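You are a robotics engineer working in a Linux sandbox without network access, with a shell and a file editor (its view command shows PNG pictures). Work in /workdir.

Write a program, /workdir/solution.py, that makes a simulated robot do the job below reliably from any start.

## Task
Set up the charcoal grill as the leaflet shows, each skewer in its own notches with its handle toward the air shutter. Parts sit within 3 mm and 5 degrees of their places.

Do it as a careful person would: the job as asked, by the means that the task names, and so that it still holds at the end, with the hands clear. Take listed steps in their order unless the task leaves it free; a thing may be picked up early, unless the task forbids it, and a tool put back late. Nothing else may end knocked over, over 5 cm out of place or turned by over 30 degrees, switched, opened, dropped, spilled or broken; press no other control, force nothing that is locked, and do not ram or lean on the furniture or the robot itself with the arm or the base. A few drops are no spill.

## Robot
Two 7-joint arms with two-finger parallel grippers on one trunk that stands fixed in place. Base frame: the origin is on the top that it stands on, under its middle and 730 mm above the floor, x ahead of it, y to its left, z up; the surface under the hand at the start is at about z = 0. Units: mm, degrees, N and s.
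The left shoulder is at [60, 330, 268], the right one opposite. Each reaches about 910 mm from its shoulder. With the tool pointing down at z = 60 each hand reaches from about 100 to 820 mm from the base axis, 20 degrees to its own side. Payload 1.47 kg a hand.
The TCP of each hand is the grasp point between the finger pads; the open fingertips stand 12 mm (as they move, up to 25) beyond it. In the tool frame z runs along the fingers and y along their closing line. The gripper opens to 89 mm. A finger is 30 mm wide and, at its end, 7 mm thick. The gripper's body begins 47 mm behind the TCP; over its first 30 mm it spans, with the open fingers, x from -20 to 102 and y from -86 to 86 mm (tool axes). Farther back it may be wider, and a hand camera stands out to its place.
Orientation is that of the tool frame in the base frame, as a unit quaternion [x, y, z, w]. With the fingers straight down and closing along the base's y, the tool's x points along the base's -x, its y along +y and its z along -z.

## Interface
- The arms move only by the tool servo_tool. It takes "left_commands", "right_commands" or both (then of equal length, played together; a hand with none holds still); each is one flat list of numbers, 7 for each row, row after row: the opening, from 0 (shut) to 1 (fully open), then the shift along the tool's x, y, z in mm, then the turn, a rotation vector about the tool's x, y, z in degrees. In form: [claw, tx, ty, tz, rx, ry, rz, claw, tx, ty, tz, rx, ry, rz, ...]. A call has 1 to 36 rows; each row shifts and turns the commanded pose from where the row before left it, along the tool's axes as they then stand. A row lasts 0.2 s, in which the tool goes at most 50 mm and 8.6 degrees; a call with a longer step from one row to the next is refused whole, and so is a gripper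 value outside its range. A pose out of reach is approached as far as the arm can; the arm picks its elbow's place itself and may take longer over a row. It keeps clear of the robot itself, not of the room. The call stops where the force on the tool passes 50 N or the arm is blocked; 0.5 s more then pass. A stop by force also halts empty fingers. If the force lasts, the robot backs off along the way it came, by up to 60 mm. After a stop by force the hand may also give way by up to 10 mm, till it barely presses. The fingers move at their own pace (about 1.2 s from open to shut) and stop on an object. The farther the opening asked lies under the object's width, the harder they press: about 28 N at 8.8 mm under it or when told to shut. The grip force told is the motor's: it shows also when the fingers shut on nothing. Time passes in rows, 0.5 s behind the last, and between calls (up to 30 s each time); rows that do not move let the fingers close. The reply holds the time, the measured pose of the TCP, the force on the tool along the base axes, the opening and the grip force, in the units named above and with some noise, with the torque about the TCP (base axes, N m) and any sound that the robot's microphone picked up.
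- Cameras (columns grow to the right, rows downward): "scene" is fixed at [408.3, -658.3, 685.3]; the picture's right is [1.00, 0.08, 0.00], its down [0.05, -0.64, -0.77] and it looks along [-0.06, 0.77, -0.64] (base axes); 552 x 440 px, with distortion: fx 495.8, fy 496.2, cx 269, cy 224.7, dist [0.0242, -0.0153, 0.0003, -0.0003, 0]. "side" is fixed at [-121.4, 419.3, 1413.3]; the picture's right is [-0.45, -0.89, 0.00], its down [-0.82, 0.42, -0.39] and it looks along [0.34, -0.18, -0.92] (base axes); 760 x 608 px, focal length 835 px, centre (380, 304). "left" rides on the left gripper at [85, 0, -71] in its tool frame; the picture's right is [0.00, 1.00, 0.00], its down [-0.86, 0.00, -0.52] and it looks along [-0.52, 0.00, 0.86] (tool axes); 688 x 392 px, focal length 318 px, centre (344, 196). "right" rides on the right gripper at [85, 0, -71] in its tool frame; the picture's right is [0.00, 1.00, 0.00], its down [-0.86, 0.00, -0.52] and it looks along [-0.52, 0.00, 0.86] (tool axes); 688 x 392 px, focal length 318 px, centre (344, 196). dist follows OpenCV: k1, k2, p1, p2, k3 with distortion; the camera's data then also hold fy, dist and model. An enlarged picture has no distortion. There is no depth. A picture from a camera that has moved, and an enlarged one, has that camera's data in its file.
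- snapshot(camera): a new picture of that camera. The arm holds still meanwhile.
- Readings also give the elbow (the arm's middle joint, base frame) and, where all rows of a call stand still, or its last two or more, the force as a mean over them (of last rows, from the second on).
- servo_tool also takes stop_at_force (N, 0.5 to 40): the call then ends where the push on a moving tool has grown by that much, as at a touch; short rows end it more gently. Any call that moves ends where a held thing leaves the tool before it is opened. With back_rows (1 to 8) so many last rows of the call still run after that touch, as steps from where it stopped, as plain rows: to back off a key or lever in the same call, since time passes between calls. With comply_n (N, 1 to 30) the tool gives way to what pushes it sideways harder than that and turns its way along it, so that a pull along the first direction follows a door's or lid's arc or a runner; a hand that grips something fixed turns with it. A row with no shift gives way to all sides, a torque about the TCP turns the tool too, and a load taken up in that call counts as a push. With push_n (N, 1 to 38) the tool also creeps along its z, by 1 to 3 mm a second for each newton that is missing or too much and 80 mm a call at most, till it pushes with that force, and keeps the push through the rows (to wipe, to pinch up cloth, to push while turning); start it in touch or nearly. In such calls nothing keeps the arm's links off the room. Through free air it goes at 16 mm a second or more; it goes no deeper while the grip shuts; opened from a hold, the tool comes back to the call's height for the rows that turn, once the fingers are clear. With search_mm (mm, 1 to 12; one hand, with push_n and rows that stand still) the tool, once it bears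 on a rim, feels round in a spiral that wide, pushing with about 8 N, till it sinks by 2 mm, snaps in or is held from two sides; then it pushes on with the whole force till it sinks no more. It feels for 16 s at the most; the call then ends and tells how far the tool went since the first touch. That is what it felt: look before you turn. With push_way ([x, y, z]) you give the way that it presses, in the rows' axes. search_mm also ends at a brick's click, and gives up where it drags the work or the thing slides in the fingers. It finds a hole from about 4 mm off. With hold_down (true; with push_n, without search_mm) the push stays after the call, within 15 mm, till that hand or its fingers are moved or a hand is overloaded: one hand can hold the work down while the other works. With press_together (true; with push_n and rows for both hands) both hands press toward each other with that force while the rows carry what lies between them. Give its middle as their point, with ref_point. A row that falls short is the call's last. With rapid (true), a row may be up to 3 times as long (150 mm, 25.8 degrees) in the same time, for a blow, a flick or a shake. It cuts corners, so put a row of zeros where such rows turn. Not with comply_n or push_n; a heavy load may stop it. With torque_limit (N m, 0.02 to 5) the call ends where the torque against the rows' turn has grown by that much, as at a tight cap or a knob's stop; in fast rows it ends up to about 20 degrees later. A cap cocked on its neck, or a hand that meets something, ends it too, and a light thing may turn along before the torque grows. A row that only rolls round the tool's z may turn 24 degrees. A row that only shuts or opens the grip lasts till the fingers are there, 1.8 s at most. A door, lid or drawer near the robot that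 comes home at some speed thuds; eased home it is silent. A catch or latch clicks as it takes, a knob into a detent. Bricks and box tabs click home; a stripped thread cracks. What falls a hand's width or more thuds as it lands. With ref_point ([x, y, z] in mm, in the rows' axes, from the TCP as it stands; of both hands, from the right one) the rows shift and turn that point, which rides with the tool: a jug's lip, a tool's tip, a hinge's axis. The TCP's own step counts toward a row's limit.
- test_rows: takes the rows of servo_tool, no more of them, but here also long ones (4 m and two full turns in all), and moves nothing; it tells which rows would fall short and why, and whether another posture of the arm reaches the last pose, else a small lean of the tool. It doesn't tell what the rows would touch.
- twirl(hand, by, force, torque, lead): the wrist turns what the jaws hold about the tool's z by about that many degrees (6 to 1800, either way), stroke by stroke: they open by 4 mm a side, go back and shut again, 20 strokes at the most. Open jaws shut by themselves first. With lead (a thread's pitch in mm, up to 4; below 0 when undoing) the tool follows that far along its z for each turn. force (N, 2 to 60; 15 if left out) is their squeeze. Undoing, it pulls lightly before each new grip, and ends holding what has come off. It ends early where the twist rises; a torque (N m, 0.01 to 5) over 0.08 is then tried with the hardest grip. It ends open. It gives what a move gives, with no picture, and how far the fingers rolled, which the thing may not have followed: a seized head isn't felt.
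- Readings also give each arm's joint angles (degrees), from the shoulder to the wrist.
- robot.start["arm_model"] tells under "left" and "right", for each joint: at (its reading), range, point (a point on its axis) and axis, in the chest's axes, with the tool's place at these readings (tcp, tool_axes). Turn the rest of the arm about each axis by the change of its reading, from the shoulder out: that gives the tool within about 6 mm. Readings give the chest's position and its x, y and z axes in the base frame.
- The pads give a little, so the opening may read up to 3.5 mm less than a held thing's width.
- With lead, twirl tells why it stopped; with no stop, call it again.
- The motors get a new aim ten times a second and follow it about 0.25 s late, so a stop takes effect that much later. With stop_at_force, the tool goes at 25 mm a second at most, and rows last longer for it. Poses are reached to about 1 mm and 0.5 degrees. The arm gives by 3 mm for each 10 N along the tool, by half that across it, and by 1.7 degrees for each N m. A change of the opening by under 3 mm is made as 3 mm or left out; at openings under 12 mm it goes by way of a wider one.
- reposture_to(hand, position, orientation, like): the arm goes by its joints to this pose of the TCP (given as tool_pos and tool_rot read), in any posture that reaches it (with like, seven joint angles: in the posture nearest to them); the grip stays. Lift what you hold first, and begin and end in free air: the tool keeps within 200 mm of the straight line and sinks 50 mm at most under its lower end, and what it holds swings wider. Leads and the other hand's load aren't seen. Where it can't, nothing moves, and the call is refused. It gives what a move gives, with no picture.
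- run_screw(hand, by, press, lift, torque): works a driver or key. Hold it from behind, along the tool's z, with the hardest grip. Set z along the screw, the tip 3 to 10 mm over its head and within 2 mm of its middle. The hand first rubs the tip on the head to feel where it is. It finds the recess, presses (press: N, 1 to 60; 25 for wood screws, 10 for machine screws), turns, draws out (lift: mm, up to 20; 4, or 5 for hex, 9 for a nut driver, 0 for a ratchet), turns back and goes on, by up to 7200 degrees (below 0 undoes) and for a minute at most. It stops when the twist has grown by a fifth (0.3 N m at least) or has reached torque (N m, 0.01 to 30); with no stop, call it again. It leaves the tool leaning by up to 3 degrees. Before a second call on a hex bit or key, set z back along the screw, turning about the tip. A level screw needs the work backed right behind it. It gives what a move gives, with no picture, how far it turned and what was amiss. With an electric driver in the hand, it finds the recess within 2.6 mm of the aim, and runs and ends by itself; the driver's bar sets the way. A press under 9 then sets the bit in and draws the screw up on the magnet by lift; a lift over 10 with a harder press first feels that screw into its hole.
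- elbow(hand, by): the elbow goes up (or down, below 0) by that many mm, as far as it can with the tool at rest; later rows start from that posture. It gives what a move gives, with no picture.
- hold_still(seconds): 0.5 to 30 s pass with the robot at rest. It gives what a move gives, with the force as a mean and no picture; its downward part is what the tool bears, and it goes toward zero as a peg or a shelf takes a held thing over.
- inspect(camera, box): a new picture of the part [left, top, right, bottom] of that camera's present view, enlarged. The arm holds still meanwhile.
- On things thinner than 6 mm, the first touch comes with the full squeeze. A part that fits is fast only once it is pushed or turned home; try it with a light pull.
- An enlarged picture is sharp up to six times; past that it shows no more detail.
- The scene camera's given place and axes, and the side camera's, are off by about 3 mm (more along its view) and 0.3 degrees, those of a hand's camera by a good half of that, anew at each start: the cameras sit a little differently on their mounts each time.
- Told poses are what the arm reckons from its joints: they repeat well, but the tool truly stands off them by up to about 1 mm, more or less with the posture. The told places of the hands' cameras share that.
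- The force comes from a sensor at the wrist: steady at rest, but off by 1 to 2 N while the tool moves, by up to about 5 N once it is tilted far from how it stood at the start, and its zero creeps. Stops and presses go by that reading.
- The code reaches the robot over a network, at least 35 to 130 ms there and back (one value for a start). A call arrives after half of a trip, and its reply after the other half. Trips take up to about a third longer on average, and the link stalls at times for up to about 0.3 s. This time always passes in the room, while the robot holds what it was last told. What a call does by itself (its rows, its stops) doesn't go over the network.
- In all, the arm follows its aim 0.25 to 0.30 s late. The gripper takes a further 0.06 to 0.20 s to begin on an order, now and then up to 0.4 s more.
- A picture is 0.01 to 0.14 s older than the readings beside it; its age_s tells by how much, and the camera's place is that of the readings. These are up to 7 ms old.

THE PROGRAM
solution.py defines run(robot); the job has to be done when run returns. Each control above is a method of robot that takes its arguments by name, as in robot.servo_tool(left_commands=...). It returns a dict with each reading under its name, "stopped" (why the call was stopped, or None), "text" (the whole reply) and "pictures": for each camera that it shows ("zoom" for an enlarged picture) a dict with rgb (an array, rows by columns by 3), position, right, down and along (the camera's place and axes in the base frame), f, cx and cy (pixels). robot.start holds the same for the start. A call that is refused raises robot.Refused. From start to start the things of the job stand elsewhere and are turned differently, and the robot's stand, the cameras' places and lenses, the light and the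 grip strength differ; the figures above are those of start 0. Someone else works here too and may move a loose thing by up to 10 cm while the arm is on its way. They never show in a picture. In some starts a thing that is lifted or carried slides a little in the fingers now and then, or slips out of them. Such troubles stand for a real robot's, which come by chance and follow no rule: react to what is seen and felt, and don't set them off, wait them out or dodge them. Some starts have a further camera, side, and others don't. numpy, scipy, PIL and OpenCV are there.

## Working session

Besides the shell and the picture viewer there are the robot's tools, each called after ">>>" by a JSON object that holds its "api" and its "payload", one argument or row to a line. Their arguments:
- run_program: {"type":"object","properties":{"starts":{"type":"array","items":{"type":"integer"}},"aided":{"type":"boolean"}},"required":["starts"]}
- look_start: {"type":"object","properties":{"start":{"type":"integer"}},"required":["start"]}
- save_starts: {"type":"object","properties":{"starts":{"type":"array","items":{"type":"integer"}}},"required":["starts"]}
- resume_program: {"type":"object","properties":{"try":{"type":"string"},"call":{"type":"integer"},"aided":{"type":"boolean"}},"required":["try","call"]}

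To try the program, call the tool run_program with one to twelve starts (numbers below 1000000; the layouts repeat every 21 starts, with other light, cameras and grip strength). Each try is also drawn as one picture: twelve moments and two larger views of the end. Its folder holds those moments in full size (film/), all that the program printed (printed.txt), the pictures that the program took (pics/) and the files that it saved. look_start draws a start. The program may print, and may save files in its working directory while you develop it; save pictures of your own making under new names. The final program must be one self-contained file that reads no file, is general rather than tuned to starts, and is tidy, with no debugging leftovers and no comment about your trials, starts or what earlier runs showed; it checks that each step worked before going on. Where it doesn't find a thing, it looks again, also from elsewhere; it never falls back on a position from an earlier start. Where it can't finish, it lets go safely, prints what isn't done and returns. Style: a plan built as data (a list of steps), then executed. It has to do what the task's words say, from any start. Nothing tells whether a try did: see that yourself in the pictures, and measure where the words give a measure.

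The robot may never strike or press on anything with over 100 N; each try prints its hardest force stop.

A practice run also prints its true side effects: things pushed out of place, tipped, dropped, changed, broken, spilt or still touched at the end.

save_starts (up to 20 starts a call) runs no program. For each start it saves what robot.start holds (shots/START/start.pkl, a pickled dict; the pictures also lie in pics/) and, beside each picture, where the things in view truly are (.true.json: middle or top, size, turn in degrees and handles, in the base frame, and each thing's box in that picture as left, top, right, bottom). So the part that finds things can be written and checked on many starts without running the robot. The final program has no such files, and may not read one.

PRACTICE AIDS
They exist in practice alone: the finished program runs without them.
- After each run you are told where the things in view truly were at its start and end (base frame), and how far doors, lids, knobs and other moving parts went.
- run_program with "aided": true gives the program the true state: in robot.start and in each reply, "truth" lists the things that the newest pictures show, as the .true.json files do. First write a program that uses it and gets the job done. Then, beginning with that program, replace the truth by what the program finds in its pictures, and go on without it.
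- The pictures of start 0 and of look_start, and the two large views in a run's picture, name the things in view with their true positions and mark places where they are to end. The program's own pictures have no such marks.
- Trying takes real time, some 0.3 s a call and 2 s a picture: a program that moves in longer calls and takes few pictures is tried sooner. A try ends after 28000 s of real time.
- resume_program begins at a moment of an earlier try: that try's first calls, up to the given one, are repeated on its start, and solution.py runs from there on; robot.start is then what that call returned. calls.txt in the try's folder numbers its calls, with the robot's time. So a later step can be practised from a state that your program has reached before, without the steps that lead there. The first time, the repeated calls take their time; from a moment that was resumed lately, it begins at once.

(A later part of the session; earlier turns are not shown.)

View /workdir/v/a.png

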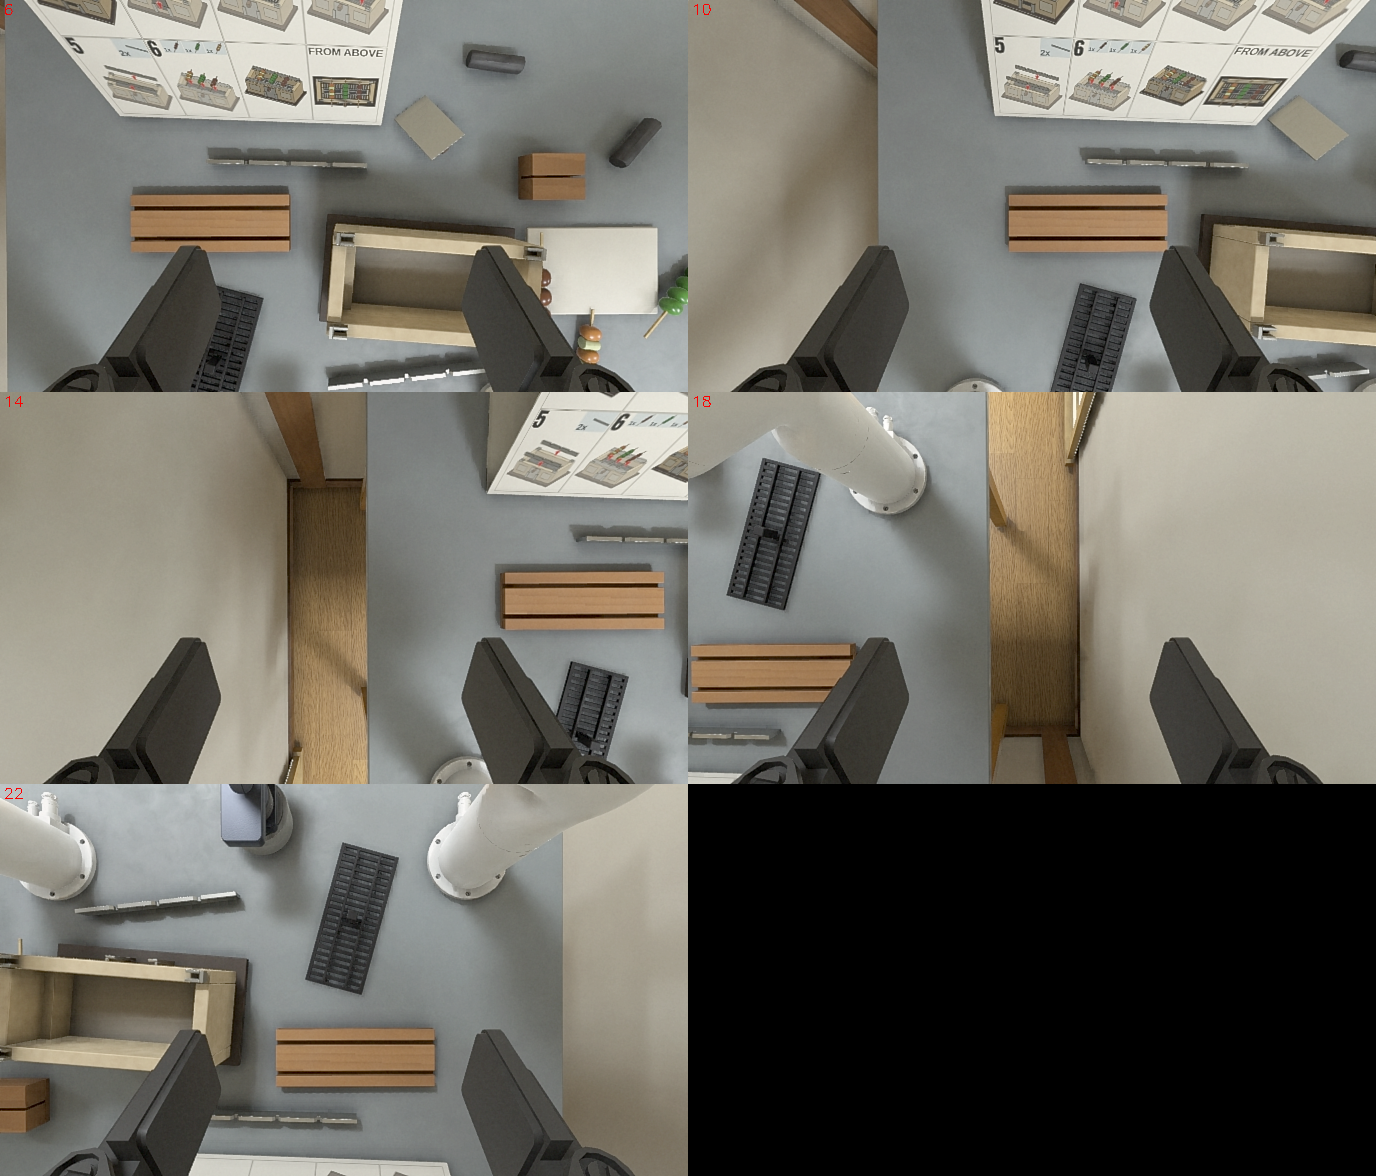

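```bash
cd /workdir; ls; wc -l src/*; cat src/a_geometry.py src/b_shapes.py src/c_arm.py
```

```text
dev
pics
runs
shots
solution.py
src
start0
v
  122 src/a_geometry.py
  115 src/b_shapes.py
  119 src/c_arm.py
  160 src/c_things.py
  183 src/d_search.py
  183 src/d_vision.py
  213 src/f_body.py
  146 src/g_scene.py
  337 src/h_job.py
 1578 total
import copy
import itertools
import math
from collections import Counter
from contextlib import suppress
from dataclasses import dataclass
from functools import cached_property, lru_cache

import cv2
import numpy as np
from numpy.linalg import inv, norm
from scipy.spatial.transform import Rotation


# ---------------------------------------------------------------- geometry (mm, degrees; poses are 4 x 4)

def unit(v):
    v = np.asarray(v, float)
    return v / np.maximum(norm(v, axis=-1, keepdims=True), 1e-9)


def pose(at=(0, 0, 0), x=0.0, y=0.0, z=0.0):
    """The pose at a point, turned about the fixed x, y and z axes in that order."""
    T = np.eye(4)
    T[:3, :3] = Rotation.from_euler('xyz', [x, y, z], degrees=True).as_matrix()
    T[:3, 3] = at
    return T


X, Y, Z = np.eye(3)
AS_IS, HALF_TURN = pose(), pose(z=180)


def frame(at, *axes):
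    """The pose at a point whose axes are nearest to the three given ones."""
    u, _, vt = np.linalg.svd(np.column_stack(axes))
    T = np.eye(4)
    T[:3, :3], T[:3, 3] = u @ vt, at
    return T


def nudge(step):
    """The pose made of a shift and a rotation vector in degrees."""
    T = np.eye(4)
    T[:3, :3], T[:3, 3] = Rotation.from_rotvec(step[3:], degrees=True).as_matrix(), step[:3]
    return T


def offset(A, B):
    """The shift and rotation vector that lead from A to B, in A's axes."""
    D = inv(A) @ B
    return np.r_[D[:3, 3], Rotation.from_matrix(D[:3, :3]).as_rotvec(degrees=True)]


def raised(T, by):
    return pose((0, 0, by)) @ T


def apply(T, points):
    return np.asarray(points, float) @ np.swapaxes(T[..., :3, :3], -1, -2) + (T[:3, 3] if T.ndim == 2 else T[:, None, :3, 3])


def heading(v):
    return math.degrees(math.atan2(v[1], v[0]))


def box(x, y, z, bevel=0.0):
    """A box from its three ranges; a single number is a range to both sides of zero."""
    ranges = np.array([(-r, r) if np.isscalar(r) else sorted(r) for r in (x, y, z)], float)
    return np.r_[ranges.mean(1), np.ptp(ranges, axis=1) / 2, bevel]


def mirrored(b, axes):
    """A box together with its mirror images along the named axes."""
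    signs = itertools.product(*[(1, -1) if a in axes else (1,) for a in 'xyz'])
    return [np.r_[b[:3] * s, b[3:]] for s in signs]


def distance_to(boxes, points):
    """Signed distance from each point to the nearest of the boxes."""
    q = np.abs(points[..., None, :] - boxes[:, :3]) - boxes[:, 3:6]
    return (norm(np.maximum(q, 0), axis=-1) + np.minimum(q.max(-1), 0)).min(-1)


def hidden_by(boxes, points, eye, grow=0.0):
    """Which of the points the boxes hide from the eye."""
    ray = (eye - points)[:, None, :]
    ray = np.where(np.abs(ray) < 1e-6, 1e-6, ray)
    middle, half = (boxes[:, :3] - points[:, None, :]) / ray, (boxes[:, 3:6] + grow) / np.abs(ray)
    return (np.maximum((middle - half).max(-1), 0) < np.minimum((middle + half).min(-1), 1)).any(-1)


def surface_points(boxes, spacing):
    points = []
    for b in boxes:
        grid = np.stack(np.meshgrid(*[np.linspace(-1, 1, int(2 * h / spacing) + 2) for h in b[3:6]]), -1).reshape(-1, 3)
        points.append(b[:3] + b[3:6] * grid[np.abs(grid).max(1) > 0.999])
    return np.vstack(points)


def clearance(obstacles, points, radii=0.0, enough=40.0):
    """For each row of points, how far they all stay from the obstacles, each a pose and its boxes."""
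    radii = np.broadcast_to(radii, points.shape[:2])
    middles = points.mean(1)
    spans = (norm(points - middles[:, None], axis=-1) + radii).max(1)
    least = np.full(len(points), enough)
    for T, boxes in obstacles:
        low, high = (boxes[:, :3] - boxes[:, 3:6]).min(0), (boxes[:, :3] + boxes[:, 3:6]).max(0)
        bounds, back = np.r_[(low + high) / 2, (high - low) / 2][None], inv(T)
        rows = np.flatnonzero(distance_to(bounds, apply(back, middles)) - spans < least)
        if len(rows):
            local = apply(back, points[rows])
            gaps = distance_to(bounds, local) - radii[rows]
            near = gaps < least[rows, None]
            gaps[near] = distance_to(boxes, local[near]) - radii[rows][near]
            least[rows] = np.minimum(least[rows], gaps.min(1))
    return least


def ball_gaps(points, radii, balls, sizes):
    """For each row of points, how far they all stay from the balls."""
    return ((norm(points[:, :, None] - balls, axis=-1) - sizes).min(2) - radii).min(1)


# ---------------------------------------------------------------- shapes

# Brightness, red over green and green over blue, as logarithms relative to the table: mean and spread.
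COLOURS = {
    'table': ((0.0, 0.0, 0.0), (0.5, 0.04, 0.04)),
    'clay': ((-0.2, 0.16, 0.28), (0.9, 0.06, 0.11)),
    'umber': ((-1.2, 0.19, 0.2), (0.6, 0.09, 0.13)),
    'wood': ((-0.25, 0.39, 0.43), (0.6, 0.08, 0.1)),
    'white': ((0.55, 0.06, 0.06), (0.3, 0.05, 0.06)),
    'steel': ((0.0, 0.07, 0.09), (0.8, 0.04, 0.05)),
    'polished': ((0.35, 0.04, 0.04), (0.7, 0.05, 0.08)),
    'iron': ((-1.3, 0.02, -0.01), (0.6, 0.1, 0.1)),
    'coal': ((-0.95, 0.04, 0.0), (0.45, 0.06, 0.07)),
    'rubber': ((-1.0, 0.06, 0.07), (0.5, 0.1, 0.1)),
    'bamboo': ((0.3, 0.15, 0.28), (0.5, 0.07, 0.12)),
    'chicken': ((-0.25, 0.5, 0.66), (0.6, 0.1, 0.16)),
    'leek': ((0.35, 0.0, 0.31), (0.5, 0.06, 0.1)),
    'pepper': ((-0.55, -0.5, 0.86), (0.8, 0.16, 0.3)),
    'meat': ((-0.8, 0.52, 0.39), (0.6, 0.1, 0.13)),
}
PALETTE = np.array(list(COLOURS.values()), np.float32)
STEEL, GLINT = list(COLOURS).index('steel'), np.array([(0.6, 0.01, -0.02), (0.25, 0.03, 0.035)], np.float32)
ROUND = 2.5     # an edge with a larger radius shows only as a silhouette


def likeness(colours, kind):
    """How well colours match the palette's entry, from 0 to 1. Steel may also glint."""
    def mismatch(entry):
        return (((colours - entry[..., 0, :]) / entry[..., 1, :]) ** 2).sum(-1)

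    least = mismatch(PALETTE[kind])
    if np.any(kind == STEEL):
        least = np.where(kind == STEEL, np.minimum(least, mismatch(GLINT)), least)
    return 1 / (1 + least / 4) ** 2


def edge(start, end, normals, radius=0.0, spacing=3.0):
    """Samples along an edge between two faces: centre of its rounding, direction, both normals, radius."""
    length = norm(end - start)
    count = max(1, int(length / spacing)) if length > 2 else 0
    inset = radius * (normals[0] + normals[1]) / (1 + normals[0] @ normals[1])
    rows = np.tile(np.r_[start - inset, unit(end - start), normals[0], normals[1], radius], (count, 1))
    rows[:, :3] += (np.arange(count)[:, None] + 0.5) / max(count, 1) * (end - start)
    return rows


def prism(corners, y, radius=0.0):
    """The edges of a polygon in the x-z plane (corners anticlockwise) drawn out over the range y."""
    corners = np.array([(x, 0, z) for x, z in corners], float)
    ends = np.array([(0, y[0], 0), (0, y[1], 0)], float)
    sides = unit(np.roll(corners, -1, 0) - corners)
    normals = np.cross((0, 1, 0), sides)
    rows = []
    for i, corner in enumerate(corners):
        if normals[i - 1] @ sides[i] < 0:
            rows.append(edge(corner + ends[0], corner + ends[1], (normals[i - 1], normals[i]), radius))
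        for end, way in zip(ends, (-1, 1)):
            rows.append(edge(corner + end, corners[(i + 1) % len(corners)] + end, (normals[i], np.array([0, way, 0])), radius))
    return np.vstack(rows)


def box_edges(b):
    """The edges of a box; a well-rounded one is given by its outline from above."""
    (x0, y0, z0), (x1, y1, z1) = b[:3] - b[3:6], b[:3] + b[3:6]
    if b[6] < ROUND:
        return prism([(x0, z0), (x1, z0), (x1, z1), (x0, z1)], (y0, y1), b[6])
    turns, up = np.radians(np.arange(5, 360, 10)), np.array([0, 0, 1])
    out = np.c_[np.cos(turns), np.sin(turns), 0 * turns]
    return np.c_[b[:3] + np.sign(out) * (b[3:6] - b[6]), np.cross(up, out), unit(0.2 * out + up), unit(0.2 * out - up),
                 np.full(len(out), b[6])]


class Shape:
    """A rigid thing made of pieces: a colour, its boxes and, where those are too coarse, its true edges."""

    def __init__(self, *pieces, bulk=()):
        kinds = [list(COLOURS).index(piece[0]) for piece in pieces]
        self.boxes = np.array([b for piece in pieces for b in piece[1]] + list(bulk))
        self.cores = self.boxes - 0.43 * self.boxes[:, 6:] * [0, 0, 0, 1, 1, 1, 0]
        self.points = surface_points(self.cores, 12)
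        owners = np.repeat(kinds, [len(piece[1]) for piece in pieces])
        inner = self.cores[:len(owners)] - [0, 0, 0, 1.2, 1.2, 1.2, 0]
        faces = surface_points(inner, 2 + np.ptp(self.points, axis=0).max() / 50)
        self.faces = np.random.default_rng(0).permutation(faces)[:300]
        self.face_colours = owners[np.argmin([distance_to(b[None], self.faces) for b in inner], 0)]
        edges = [np.vstack(given or [self.without_seams(box_edges(b)) for b in solid]) for _, solid, *given in pieces]
        self.edges, self.colours = np.vstack(edges), np.repeat(kinds, [len(e) for e in edges])
        low, size = self.edges[:, :3].min(0), np.ptp(self.edges[:, :3], axis=0) + 1e-6
        flat = ((self.edges[:, :3] - low) / size - 0.5)[:, np.argsort(size)[1:]]
        self.sectors = np.rint(np.arctan2(*flat.T) / np.pi * 4).astype(int) % 8

    def without_seams(self, edges):
        """Leaves out the edges that lie inside the thing or where two of its boxes join flush."""
        centres, _, n1, n2, radius = np.split(edges, [3, 6, 9, 12], 1)
        a, b, c = (distance_to(self.boxes, centres + (radius + 0.6) * way) < 0 for way in (n1 - n2, n2 - n1, n1 + n2))
        return edges[(radius[:, 0] > ROUND) | ~((a ^ b) & ~c | a & b)]

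    def facing(self, eye):
        """Which of the face samples the eye sees."""
        return ~hidden_by(self.cores, self.faces + 2.5 * unit(eye - self.faces), eye)

    def outline(self, eye):
        """Each edge sample as the eye sees it: its point, the way out of the body, and whether it shows."""
        centres, along, n1, n2, radius = np.split(self.edges, [3, 6, 9, 12], 1)
        sight = eye - centres
        f1, f2 = (sight * n1).sum(1) > 0, (sight * n2).sum(1) > 0
        side = unit(np.cross(along, sight))
        side *= np.sign((side * (n1 + n2)).sum(1, keepdims=True))
        out = np.where((f1 ^ f2)[:, None], side, unit(n1 + n2))
        points = centres + radius * out
        shows = (f1 ^ f2) | f1 & (radius[:, 0] < ROUND)
        shows[shows] = ~hidden_by(self.cores, points[shows] + 0.1 * out[shows], eye)
        return points, side, shows


# ---------------------------------------------------------------- the robot's body

DOWN = pose(y=180)
CAMERA = frame([85, 0, -71], [0, 1, 0], [-.856, 0, -.517], [-.517, 0, .856])
FULL_OPENING = 88.8
FOLDED = ((-30, 130), (-50, 140), (-10, 110), (-40, 110))       # shoulder and elbow angles that hold the hand high
EFFORT = np.array([1, 1.5, 1, 1.5, 0.7, 0.7, 0.4])              # how much a degree of each joint counts
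TABLE = (np.eye(4), np.array([box(2000, 2000, (-200, 0))]))
TRUNK = (np.eye(4), np.array([box((-120, 55), 55, (0, 125)), box((-300, 30), 30, (0, 1200))]))


def fingertip(opening):
    """How far the fingertips stand beyond the TCP; they swing on 55 mm links."""
    return math.sqrt(55 ** 2 - (opening / 2 - 8.9) ** 2) - 30


def finger_boxes(opening):
    half, tip = opening / 2, fingertip(opening)
    return np.array(mirrored(box(15.5, (half, half + 7), (tip - 41, tip)), 'y')
                    + mirrored(box(12, (half, half + 14), (tip - 41, tip - 11)), 'y')
                    + mirrored(box(14, (max(half - 8, 3), half + 24), (-47, tip - 41)), 'y'))


def finger_shape():
    """The edges of the open fingers, in tool axes."""
    rows = []
    for side in (Y, -Y):
        for start, end, normals in (((15.5, 51.8, 2), (15.5, 51.8, 8), (X, side)), ((15.5, 46.8, 9.45), (15.5, 49.9, 9.45), (X, Z)),
                                    ((-11, 44.4, 9.85), (11, 44.4, 9.85), (-side, Z)), ((7, 59.1, -19), (7, 59.1, -3), (X, side)),
                                    ((-14.15, 44.4, -22), (-14.15, 44.4, 6), (-side, -X))):
            rows.append(edge(start * (X + side + Z), end * (X + side + Z), normals, spacing=0.8))
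    return Shape(('rubber', [box(2, 2, 2)], *rows))


@lru_cache(None)
def hand_points(opening):
    """Points over the gripper, in tool axes, with the room that each one needs."""
    elbow = 52 + 0.4 * opening
    body = mirrored(box(7, (40, elbow), (-80, -36 - 0.28 * opening)), 'y') + [
        box(27, 53, (-100, -46)), box(38, 53, (-150, -100)), box((-58, -30), 24, (-123, -84))]
    camera = apply(CAMERA, surface_points([box(15, 15, (-29, 0))], 15))
    fingers, rest = surface_points(finger_boxes(opening), 11), np.vstack([surface_points(body, 24), camera])
    return np.vstack([fingers, rest]), np.r_[np.zeros(len(fingers)), np.full(len(rest), 5.0)]


class Arm:
    """Kinematics of one arm, for many postures at once."""

    def __init__(self, model, chest):
        self.reading = np.array(model['at'])
        self.low, self.high = np.array(model['range']).T
        self.points, self.axes = np.array(model['point']) + chest, unit(model['axis'])
        self.tool = frame(np.array(model['tcp']) + chest, *model['tool_axes'])
        self.shoulder, self.sense = self.points[0], np.sign(self.axes[0, 2])
        self.column = (pose(self.shoulder * [1, 1, 0]), np.array([box(64, 48, (0, 330)), box(48, 64, (0, 330))]))

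    def forward(self, joints):
        """The tool's poses, and a point and the direction of every joint's axis."""
        turns = np.radians(np.atleast_2d(joints) - self.reading)[..., None, None]
        T = np.tile(np.eye(4), (len(turns), 1, 1))
        points, axes = [], []
        for i, (point, axis) in enumerate(zip(self.points, self.axes)):
            K, R = np.cross(np.eye(3), axis), T[:, :3, :3].copy()
            points.append(R @ point + T[:, :3, 3])
            axes.append(R @ axis)
            T[:, :3, :3] = R @ (np.eye(3) + np.sin(turns[:, i]) * K + (1 - np.cos(turns[:, i])) * (K @ K))
            T[:, :3, 3] = points[-1] - T[:, :3, :3] @ point
        return T @ self.tool, np.stack(points, 1), np.stack(axes, 1)

    def solve(self, goals, near=None):
        """Joint angles for the goals, with the elbow up, and the strain of each posture (inf: out of reach)."""
        goals = np.reshape(goals, (-1, 4, 4))
        if near is None:
            wrist = goals[:, :3, 3] - 247 * goals[:, :3, 2] - self.shoulder
            q = np.tile([0., -20, 0, 120, 0, 80, 0], (len(goals), 1))
            q[:, 0] = self.sense * np.degrees(np.arctan2(wrist[:, 1], wrist[:, 0]))
            D = np.swapaxes(self.forward(q)[0][:, :3, :3], 1, 2) @ goals[:, :3, :3]
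            q[:, 6] = self.sense * np.degrees(np.arctan2(D[:, 1, 0] - D[:, 0, 1], D[:, 0, 0] + D[:, 1, 1]))
        else:
            q = np.array(np.broadcast_to(near, (len(goals), 7)))
        for i in range(30):
            T, points, axes = self.forward(q)
            turn = Rotation.from_matrix(goals[:, :3, :3] @ np.swapaxes(T[:, :3, :3], 1, 2)).as_rotvec()
            error = np.hstack([goals[:, :3, 3] - T[:, :3, 3], 250 * turn])[..., None]
            Jt = np.radians(np.concatenate([np.cross(axes, T[:, None, :3, 3] - points), 250 * axes], 2))
            J = np.swapaxes(Jt, 1, 2)
            inverse = Jt @ inv(J @ Jt + 0.03 * np.eye(6))
            wish = (-q * [0, 0, 0.6, 0, 0, 0, 0] + 2 * (np.clip(q, self.low + 8, self.high - 8) - q) * [1, 1, 1, 1, 1, 1, 0])
            wish = wish[..., None] * (i < 25)
            step = (inverse @ (error - J @ wish) + wish)[..., 0]
            q += step / np.maximum(1, np.abs(step).max(1, keepdims=True) / 25)
            q[:, :6] = np.clip(q[:, :6], self.low[:6], self.high[:6])
        if near is None:
            q[:, 6] = (q[:, 6] + 180) % 360 - 180
        spare = np.minimum(q - self.low, self.high - q)
        strain = ((np.maximum([30, 20, 30, 12, 30, 30, 35] - spare, 0) / [20, 12, 20, 8, 20, 20, 20]) ** 2).sum(1)
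        strain += (np.maximum(50 - q[:, 3], 0) / 15) ** 2 + (np.maximum(25 - q[:, 5], 0) / 20) ** 2
        strain += (q[:, 2] / 60) ** 2 + (q[:, 4] / 90) ** 2
        reached = (norm(error[..., 0], axis=1) < 0.5) & (spare.min(1) > 1.5) & (spare[:, 6] > 10) & (q[:, 3] > 30)
        return q, np.where(reached, strain, np.inf)

    def link_spheres(self, joints):
        """The tool's poses, and balls that cover the arm from the upper arm to the gripper."""
        T, points, axes = self.forward(joints)
        shoulder, elbow, wrist = points[:, 1], points[:, 3], points[:, 5]
        forearm = axes[:, 4] * np.sign(((wrist - elbow) * axes[:, 4]).sum(1, keepdims=True))
        balls = [((shoulder + elbow) / 2, 100), (elbow, 110)]
        balls += [(wrist - back * forearm, radius) for back, radius in ((0, 75), (70, 80), (140, 85), (210, 75), (280, 80))]
        balls += [(T[:, :3, 3] - back * T[:, :3, 2], 52) for back in (170, 215, 260)]
        return T, np.stack([b[0] for b in balls], 1), np.array([b[1] for b in balls], float)


def view(eye, target, toward):
    """The tool's pose that looks from eye at target, with the fingers on the side of the heading toward."""
    along = unit(np.subtract(target, eye))
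    right = unit(np.cross(pose(z=toward)[:3, 0], along))
    return frame(eye, right, np.cross(along, right), along) @ inv(CAMERA)
```

```bash
cd /workdir; cat src/c_things.py src/f_body.py
```

```text
# ---------------------------------------------------------------- the things of the job

def front_panel(x0, x1, z0, z1):
    """The edges of a label or an opening on the grill's front wall."""
    corners = np.array([(x0, -67.8, z0), (x1, -67.8, z0), (x1, -67.8, z1), (x0, -67.8, z1)])
    return np.vstack([edge(corners[i - 1], corners[i], (-Y, out)) for i, out in enumerate((-X, -Z, X, Z))])


def grill_shape():
    walls = mirrored(box(135, (49.4, 67.5), (14, 112.2), 1.5), 'y') + mirrored(box((116.8, 135), 52, (14, 112.2), 1.5), 'x')
    ledges = mirrored(box((102.7, 119), 52, (35, 66), 1.5), 'x')
    brackets = [b for x, y in (((108, 126), (51, 55.1)), ((108, 126), (62, 66.1)), ((126, 131.5), (51, 66.1)))
                for b in mirrored(box(x, y, (112.2, 122.6), 1), 'xy')]
    guides = mirrored(box((23.8, 37.1), (-76.2, -72.5), (14, 62), 1), 'x') + mirrored(box((32.8, 37.1), (-72.5, -67.5), (14, 62), 1), 'x')
    return Shape(('clay', walls + ledges + [box(119, 52, (14, 35))]), ('umber', [box(150, (-90, 82), (3, 14), 1.5)]),
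                 ('steel', brackets + guides), ('iron', [], front_panel(-21, 21, 37.8, 59.2)),
                 ('white', [], front_panel(58, 118, 41.3, 92.3), front_panel(-118, -58, 41.3, 92.3)))


def grate_shape():
    slits = [edge(np.array([x + 2.6 * side, y0, 6]), np.array([x + 2.6 * side, y1, 6]), (Z, -side * X), spacing=15)
             for x in np.linspace(-106.8, 106.8, 20) for side in (1, -1) for y0, y1 in ((-40, -22), (-10, 10), (22, 40))
             if abs(x) > 10]
    return Shape(('iron', [box(114.8, 47.4, (0, 6), 0.8), box(7, 8, (6, 32), 1)] + mirrored(box(109, (16, 20), (6, 11), 0.8), 'y')),
                 ('iron', [], *slits))


def rail_shape():
    notch = ((6.4, 24), (2.6, 20), (2.6, 16), (-2.6, 16), (-2.6, 20), (-6.4, 24))
    corners = [(-125, 0), (125, 0), (125, 24), *((at + x, z) for at in (65, 0, -65) for x, z in notch), (-125, 24)]
    teeth = mirrored(box((5, 60), 3, (16, 24), 0.4), 'x') + mirrored(box((70, 125), 3, (16, 24), 0.4), 'x')
    return Shape(('steel', teeth + [box(125, 3, (0, 16), 0.4)], prism(corners, (-3, 3), 0.4)))


def charcoal_shape():
    turns = np.radians(np.arange(22.5, 360, 45))
    return Shape(('coal', [box(13, 42, 13, 9)], prism(14.07 * np.c_[np.cos(turns), np.sin(turns)], (-42.2, 42.2), 3)),
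                 bulk=[box(8, 40.5, 8)])


def skewer_shape(food, middles, radius, half_length, *between):
    pieces = [box(radius, (y - half_length, y + half_length), radius, min(radius, half_length) - 0.3) for y in middles]
    return Shape((food, pieces), ('bamboo', [box(1.7, (-100, 72), 1.7, 0.6)]), *between, bulk=[box(6, 40, 6)])


def leaflet_shape():
    """The leaflet's board; only its lower part is looked for."""
    foot, rise = 210 * X, 180 * Y
    edges = edge(-foot, foot, (Z, -Y)), edge(foot, foot + rise, (Z, X)), edge(-foot, rise - foot, (Z, -X))
    return Shape(('white', [box(210, (0, 180), (-3, 0))], *edges), bulk=[box(209.5, (30, 300), (-58, -0.5))])


def slotted_shape(length, height, floor, lands):
    width = lands[-1][1]
    return Shape(('wood', [box(length, y, (floor, height), 0.8) for y in lands] + [box(length, width, (0, floor), 0.8)]),
                 bulk=[box(length - 1, width - 1, (-30, 1))])


@dataclass(eq=False)
class Grasp:
    tool: np.ndarray                # the tool's pose in the thing's frame
    width: float                    # of the thing between the fingers
    cost: float
    shut: float = 0.0               # the opening that is asked to hold it

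    @property
    def opening(self):
        return self.width + 11


def grasps(tips, closings, width, cost=0.0, rolls=(0,), shut=0.0):
    """Grasps from above with the fingertips at a point, tilted about the closing line without reaching deeper."""
    return [Grasp(frame(tips + 14 * math.sin(math.radians(abs(tilt))) * Z, np.cross(Z, closing), closing, -Z)
                  @ pose(x=roll, y=tilt) @ pose(-fingertip(width) * Z), width, cost + (tilt / 25) ** 2, shut)
            for closing in closings for roll in rolls for tilt in (0, 15, -15, 30, -30)]


@dataclass(eq=False)
class Kind:
    shape: Shape
    rests: tuple = (AS_IS,)         # how it may lie on a flat surface
    twins: tuple = (AS_IS,)         # poses in which it looks and works the same
    wobble: tuple = (0.1, 0.1)      # likely tilt about x and y of that surface, degrees
    levels: tuple = ()              # heights at which other things may lie on it
    grasps: tuple = ()

    @property
    def tall(self):
        return np.ptp(self.shape.points, axis=0).min() > 45

    @property
    def radius(self):
        return norm(self.shape.points, axis=1).max()


@dataclass(eq=False)
class Thing:
    name: str
    kind: Kind
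    pose: np.ndarray                # where it was last seen
    seated: bool = False            # it has been put into the grill

    @property
    def middle(self):
        return apply(self.pose, self.kind.shape.faces.mean(0))


def solids(things):
    """The things as obstacles and screens."""
    return [(thing.pose, thing.kind.shape.cores) for thing in things]


def skewer_kind(shape, holds):
    return Kind(shape, tuple(pose((0, 0, 13), x=tilt) for tilt in (0, 10, -10)), wobble=(3, 0.01), grasps=holds)


def stick_grasps():
    """A firm skewer is held by its bare stick: best by the handle, with the camera over the food."""
    holds = grasps((0, -82, -6), [X], 3.4) + grasps((0, -92, -6), [X], 3.4, 2)
    for y in (-85, -66, 64):
        holds += grasps((0, y, -6), [X, -X], 3.4, ASIDE) + grasps((0, y, -4), [X, -X], 3.4, ASIDE + 2, (25, -25))
    return holds


def soft_grasps():
    """Soft meat is crushed wherever the skewer is pinched hard, so two balls are held with about 1 N."""
    return [g for y in (-15, 15) for z, cost, rolls in ((-7, 0, [0]), (-6, ASIDE, [12, -12]), (-3, ASIDE + 2, [22, -22]))
            for g in grasps((0, y, z), [X, -X], 25, cost, rolls, 23)]


def shutter_kind():
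    """The shutter is held by its side edges: best from behind and so high up that its foot can enter the guides."""
    rest = pose((0, 44, 1.4), x=72.8)
    holds = [Grasp(frame(corner, -Y, -X, -Z) @ pose(y=lean) @ pose((15.5, 0, -fingertip(64))), 64, ((lean - 50) / 12) ** 2)
             for lean, corner in ((42, (0, -3, 68)), (50, (0, -5.5, 66)), (58, (0, -9, 65)))]
    for y, z, cost, rolls in ((-36, 10, 0, [0]), (-15, 5, 0, [0]), (5, 3.5, 0, [0]), (22, 3, 2, [0]), (-25, 11, 3, [10, -10])):
        holds += [Grasp(inv(rest) @ g.tool, 64, g.cost) for g in grasps((0, y, z), [X, -X], 64, ASIDE + cost, rolls)]
    return Kind(Shape(('polished', [box(32, 1.5, (0, 92), 0.4)]), ('meat', [box(7, (-24.5, -1.5), (74, 88), 1.5)])),
                (rest,), wobble=(1, 1), grasps=holds)


ASIDE = 20      # the cost of a grasp that serves only to lay a thing out in the open
BOTH_WAYS = (AS_IS, HALF_TURN)
GRILL = Kind(grill_shape())
LEAFLET = Kind(leaflet_shape(), (pose((0, 0, 5), x=60),))
HOLDER = Kind(slotted_shape(125, 17, 8, ((-45, -27.6), (-20.4, 20.4), (27.6, 45))), twins=BOTH_WAYS, levels=(8.5,))
STAND = Kind(slotted_shape(40, 40, 10, ((-35, -2.3), (2.3, 35))), twins=BOTH_WAYS)
PLATE = Kind(Shape(('white', [box(105, 70, (0, 9), 2)]), bulk=[box(102, 67, (-30, 1))]), twins=BOTH_WAYS, levels=(8.5,))
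SHUTTER = shutter_kind()
GRATE = Kind(grate_shape(), twins=BOTH_WAYS, wobble=(0.5, 0.3),
             grasps=grasps((0, 0, 13), [X, -X], 14) + grasps((0, 0, 15), [Y, -Y], 16, cost=0.5))
CHARCOAL = Kind(charcoal_shape(), (pose((0, 0, 13)),), BOTH_WAYS, (1, 0.01), grasps=grasps((0, 0, -5), [X, -X], 26))
RAIL = Kind(rail_shape(), twins=BOTH_WAYS, wobble=(0.5, 0.2),
            grasps=[g for x in (0, 30, -30) for g in grasps((x, 0, 12), [Y, -Y], 6, cost=abs(x) / 20)])
LEEK = ('leek', mirrored(box(11, (10.5, 24.5), 7, 6.5), 'y'), np.zeros((0, 13)))
CHICKEN = skewer_kind(skewer_shape('chicken', (-35.2, 0, 35.2), 13.1, 10.6, LEEK), stick_grasps())
PEPPER = skewer_kind(skewer_shape('pepper', (-33.8, -11.3, 11.3, 33.8), 13, 11.5), stick_grasps())
MEATBALL = skewer_kind(skewer_shape('meat', (-30.2, 0, 30.2), 12.3, 14.2), soft_grasps())


# ---------------------------------------------------------------- moving

# The arms travel above the low air, where a thing may have been moved to, and until the leaflet is found, above the far air.
LOW_AIR = (AS_IS, np.array([box((130, 760), 900, (0, 135))]))
FAR_AIR = (AS_IS, np.array([box((480, 760), 900, (0, 280))]))
LIGHT = 0.6         # N; the least squeeze that holds anything


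class Trouble(Exception):
    """A try at a step went wrong; the step can be tried again."""


class Dropped(Trouble):
    pass


class Hand:
    """One arm with its gripper and its camera."""

    def __init__(self, name, start):
        self.name, self.side = name, 1 if name == 'left' else -1
        self.arm = Arm(start['arm_model'][name], np.array(start['chest position']))
        self.mount, self.table_colour = CAMERA, None
        self.asked = FULL_OPENING
        self.load = self.grasp = self.grip = None       # the thing held, by which grasp, and its pose in the tool frame
        self.read(start)

    def read(self, reply):
        self.tool = frame(reply[self.name + '_tool_pos'], *Rotation.from_quat(reply[self.name + '_tool_rot']).as_matrix().T)
        self.joints = np.array(reply[self.name + '_joint angles'])
        self.opening, self.squeeze = reply[self.name + '_grip_width'], reply[self.name + '_grip_force']
        self.force, self.moment = np.array(reply[self.name + '_ft_force']), np.array(reply[self.name + '_moment'])
        if self.load:
            self.load.pose = self.tool @ self.grip

    def pinches(self, grasp, squeeze):
        return grasp.width / 2 < self.opening < grasp.width + 3 and squeeze > LIGHT


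class Body:
    """Moves the two arms clear of each other, the room and the things."""

    def __init__(self, robot):
        self.robot = robot
        self.hands = [Hand(name, robot.start) for name in ('left', 'right')]
        self.things = []
        self.walls = [(AS_IS, np.array([box((760, 1000), 2000, (0, 1500)), box(1000, (715, 1000), (0, 1500))]))]
        self.keep_off = [LOW_AIR, FAR_AIR]

    def other(self, hand):
        return next(other for other in self.hands if other is not hand)

    def holder(self, thing):
        return next((hand for hand in self.hands if hand.load is thing), None)

    def send(self, control, **arguments):
        """Calls a control of the robot and takes in its readings. Returns why it was stopped, or None."""
        reply = getattr(self.robot, control)(**arguments)
        for hand in self.hands:
            hand.read(reply)
        trace(self, control, arguments, reply)  #D
        return reply['stopped']

    def call(self, control, **arguments):
        """As send, and makes sure that no load has been lost."""
        stopped = self.send(control, **arguments)
        for hand in self.hands:
            doubtful = hand.load and (not hand.pinches(hand.grasp, hand.squeeze) or 'left the tool' in (stopped or ''))
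            if doubtful and not hand.pinches(hand.grasp, 1.4 * self.mean_squeeze(hand)):
                thing, hand.load = hand.load, None
                raise Dropped(f'the {thing.name} slipped out of the fingers')
        return stopped

    def mean_squeeze(self, hand):
        readings = []
        while len(readings) < 2 or len(readings) < 5 and max(readings) < 5:
            self.send('hold_still', seconds=0.5)
            readings.append(hand.squeeze)
        note('squeeze', readings, hand.opening)  #D
        return np.mean(readings)

    def gaps(self, hand, joints, opening, other_joints=None, ignoring=(), avoiding=()):
        """For each posture, how far the gripper with its load and the arm are from the things, and both from the other arm."""
        other = self.other(hand)
        obstacles = [TABLE, TRUNK, other.arm.column, *self.walls, *avoiding,
                     *solids(thing for thing in self.things if thing is not hand.load and thing not in ignoring)]
        points, radii = hand_points(round(opening))
        if hand.load and hand.load not in ignoring:
            carried = apply(hand.grip, hand.load.kind.shape.points)
            points, radii = np.vstack([points, carried]), np.r_[radii, np.zeros(len(carried))]
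        tools, balls, sizes = hand.arm.link_spheres(joints)
        other_tool, other_balls, _ = other.arm.link_spheres(other.joints if other_joints is None else other_joints)
        obstacles.append((other_tool[0], np.array([box((-60, 110), 88, (-150, 25))])))
        points = apply(tools, points)
        return np.array([clearance(obstacles + [hand.arm.column], points, radii), clearance(obstacles, balls, sizes),
                         np.minimum(ball_gaps(points[:, ::5], 10, other_balls[0], sizes), ball_gaps(balls, sizes, other_balls[0], sizes))])

    def room(self, hand, joints):
        """For each posture on a journey, the least distance from everything."""
        return self.gaps(hand, joints, hand.opening, avoiding=self.keep_off).min(0)

    def route(self, hand, goal):
        """The postures of the shortest free way that is found to the goal posture, or None."""
        @lru_cache(None)
        def free(a, b):
            steps = np.linspace(a, b, int(np.abs(np.subtract(b, a)).max() / 3) + 2)
            gaps = self.room(hand, steps)
            ramp = np.arange(len(steps)) * 2
            return (gaps >= np.minimum(np.minimum(gaps[0] + ramp, gaps[-1] + ramp[::-1]) - 2.5, 18)).all()

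        def higher(joints):
            tool = hand.arm.forward(joints)[0][0]
            postures, strains = hand.arm.solve([raised(tool, by) for by in (70, 150, 250)], joints)
            folded = [np.r_[joints[0], lean, 0, bend, 0, 180 - lean - bend, joints[6]] for lean, bend in FOLDED]
            return [tuple(q) for q in (joints, *postures[strains < np.inf], *folded)]

        if free(tuple(hand.joints), tuple(goal)):
            return [goal]
        starts, ends = higher(hand.joints), higher(goal)
        ways = [(starts[0], a, b, ends[0]) for a in starts for b in ends]
        ways += [(starts[0], tuple(np.add(a, b) / 2), ends[0]) for a, b in zip(starts[:0:-1], ends[:0:-1])]
        for way in sorted(ways, key=lambda way: norm(np.diff(way, axis=0) * EFFORT, axis=1).sum()):
            if all(self.room(hand, q)[0] > 18 for q in way[1:-1] if q not in (way[0], way[-1])) and all(map(free, way, way[1:])):
                return [np.array(b) for a, b in zip(way, way[1:]) if a != b]
        return None

    def travel(self, hand, goal, joints=None):
        """Takes the tool to a pose by way of free air, in the given posture or the usual one."""
        if joints is None:
            joints, strain = (values[0] for values in hand.arm.solve(goal))
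            if strain == np.inf:
                raise Trouble(f'the {hand.name} arm does not reach there')
        way = self.route(hand, joints)
        if way is None:
            raise Trouble(f'the {hand.name} arm has no free way')
        stations = []
        for a, b in zip([hand.joints, *way], way):
            stations += list(np.linspace(a, b, int(np.abs((b - a) * EFFORT).max() / 60) + 2)[1:])
        for station in stations:
            T = goal if station is stations[-1] else hand.arm.forward(station)[0][0]
            try:
                stopped = self.call('reposture_to', hand=hand.name, position=T[:3, 3].tolist(), like=station.tolist(),
                                    orientation=Rotation.from_matrix(T[:3, :3]).as_quat().tolist())
            except self.robot.Refused as e:
                note('refused', e)  #D
                stopped = self.follow(hand, [*hand.arm.forward(np.linspace(hand.joints, station, 8)[1:-1])[0], T])
            if stopped:
                raise Trouble(f'the {hand.name} arm was stopped on its way: {stopped}')

    def follow(self, hand, poses, step=20.0, **options):
        """Moves the tool along straight lines through the poses, step mm a row. Returns why it was stopped, or None."""
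        rows = []
        before = hand.tool  #D
        for A, B in zip([hand.tool, *poses], poses):
            whole = offset(A, B)
            count = max(1, math.ceil(max(norm(whole[:3]) / step, norm(whole[3:]) / 6)))
            between = [A @ nudge(whole * i / count) for i in range(count + 1)]
            rows += [[hand.asked / FULL_OPENING, *offset(a, b)] for a, b in zip(between, between[1:])]
        for first in range(0, len(rows), 36):
            stopped = self.call('servo_tool', **{hand.name + '_commands': np.ravel(rows[first:first + 36]).tolist()}, **options)
            landed(hand, before, poses[-1], stopped, options)  #D
            if stopped:
                return stopped
        return None

    def move(self, hand, goal, step=20.0, **options):
        """Moves the tool straight through what should be free air."""
        stopped = self.follow(hand, [goal], step, **options)
        if stopped:
            raise Trouble(f'the {hand.name} arm was stopped: {stopped}')
        error = offset(hand.tool, goal)
        if norm(error[:3]) > 4 or norm(error[3:]) > 3:
            raise Trouble(f'the {hand.name} arm falls short')

    def adjust(self, hand, goal):
        """Takes out what is left of the arm's own error."""
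        for _ in range(4):
            error = offset(hand.tool, goal)
            if norm(error[:3]) > 0.7 or norm(error[3:]) > 0.3:
                self.move(hand, goal)

    def feel_down(self, hand):
        """Presses the load lightly down and feels round until it sinks in."""
        self.call('servo_tool', **{hand.name + '_commands': [hand.asked / FULL_OPENING, 0, 0, 0, 0, 0, 0] * 3},
                  push_n=4, search_mm=3, push_way=(-hand.tool[2, :3]).tolist())

    def set_fingers(self, hand, opening):
        hand.asked = opening
        self.call('servo_tool', **{hand.name + '_commands': [opening / FULL_OPENING, 0, 0, 0, 0, 0, 0]})

    def parking(self, hand):
        """The posture in which an arm is out of the other one's way and sight."""
        postures = np.array([(hand.arm.sense * hand.side * turn, lean, 0, bend, 0, 180 - lean - bend, hand.joints[6])
                             for turn, lean, bend in ((105, 30, 55), (120, 25, 70), (105, 0, 85), (100, -25, 115), (50, -25, 115))])
        room = clearance(self.walls, apply(hand.arm.forward(postures)[0], hand_points(FULL_OPENING)[0]))
        return postures[np.argmax(room > 30)]

    def park(self, hand):
        joints = self.parking(hand)
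        if np.abs(joints - hand.joints).max() > 10:
            self.travel(hand, hand.arm.forward(joints)[0][0], joints)

    def reach(self, hand, goals, costs):
        """Takes the tool to the one of the goals that costs least, with the way there. Tells whether it could."""
        joints, strains = hand.arm.solve(goals)
        totals = costs + strains + norm((joints - hand.joints) * EFFORT, axis=1) / 80
        for i in np.argsort(totals)[:25]:
            if totals[i] < np.inf and self.room(hand, joints[i])[0] > 18 and self.route(hand, joints[i]):
                self.travel(hand, goals[i], joints[i])
                return True
        return False
```

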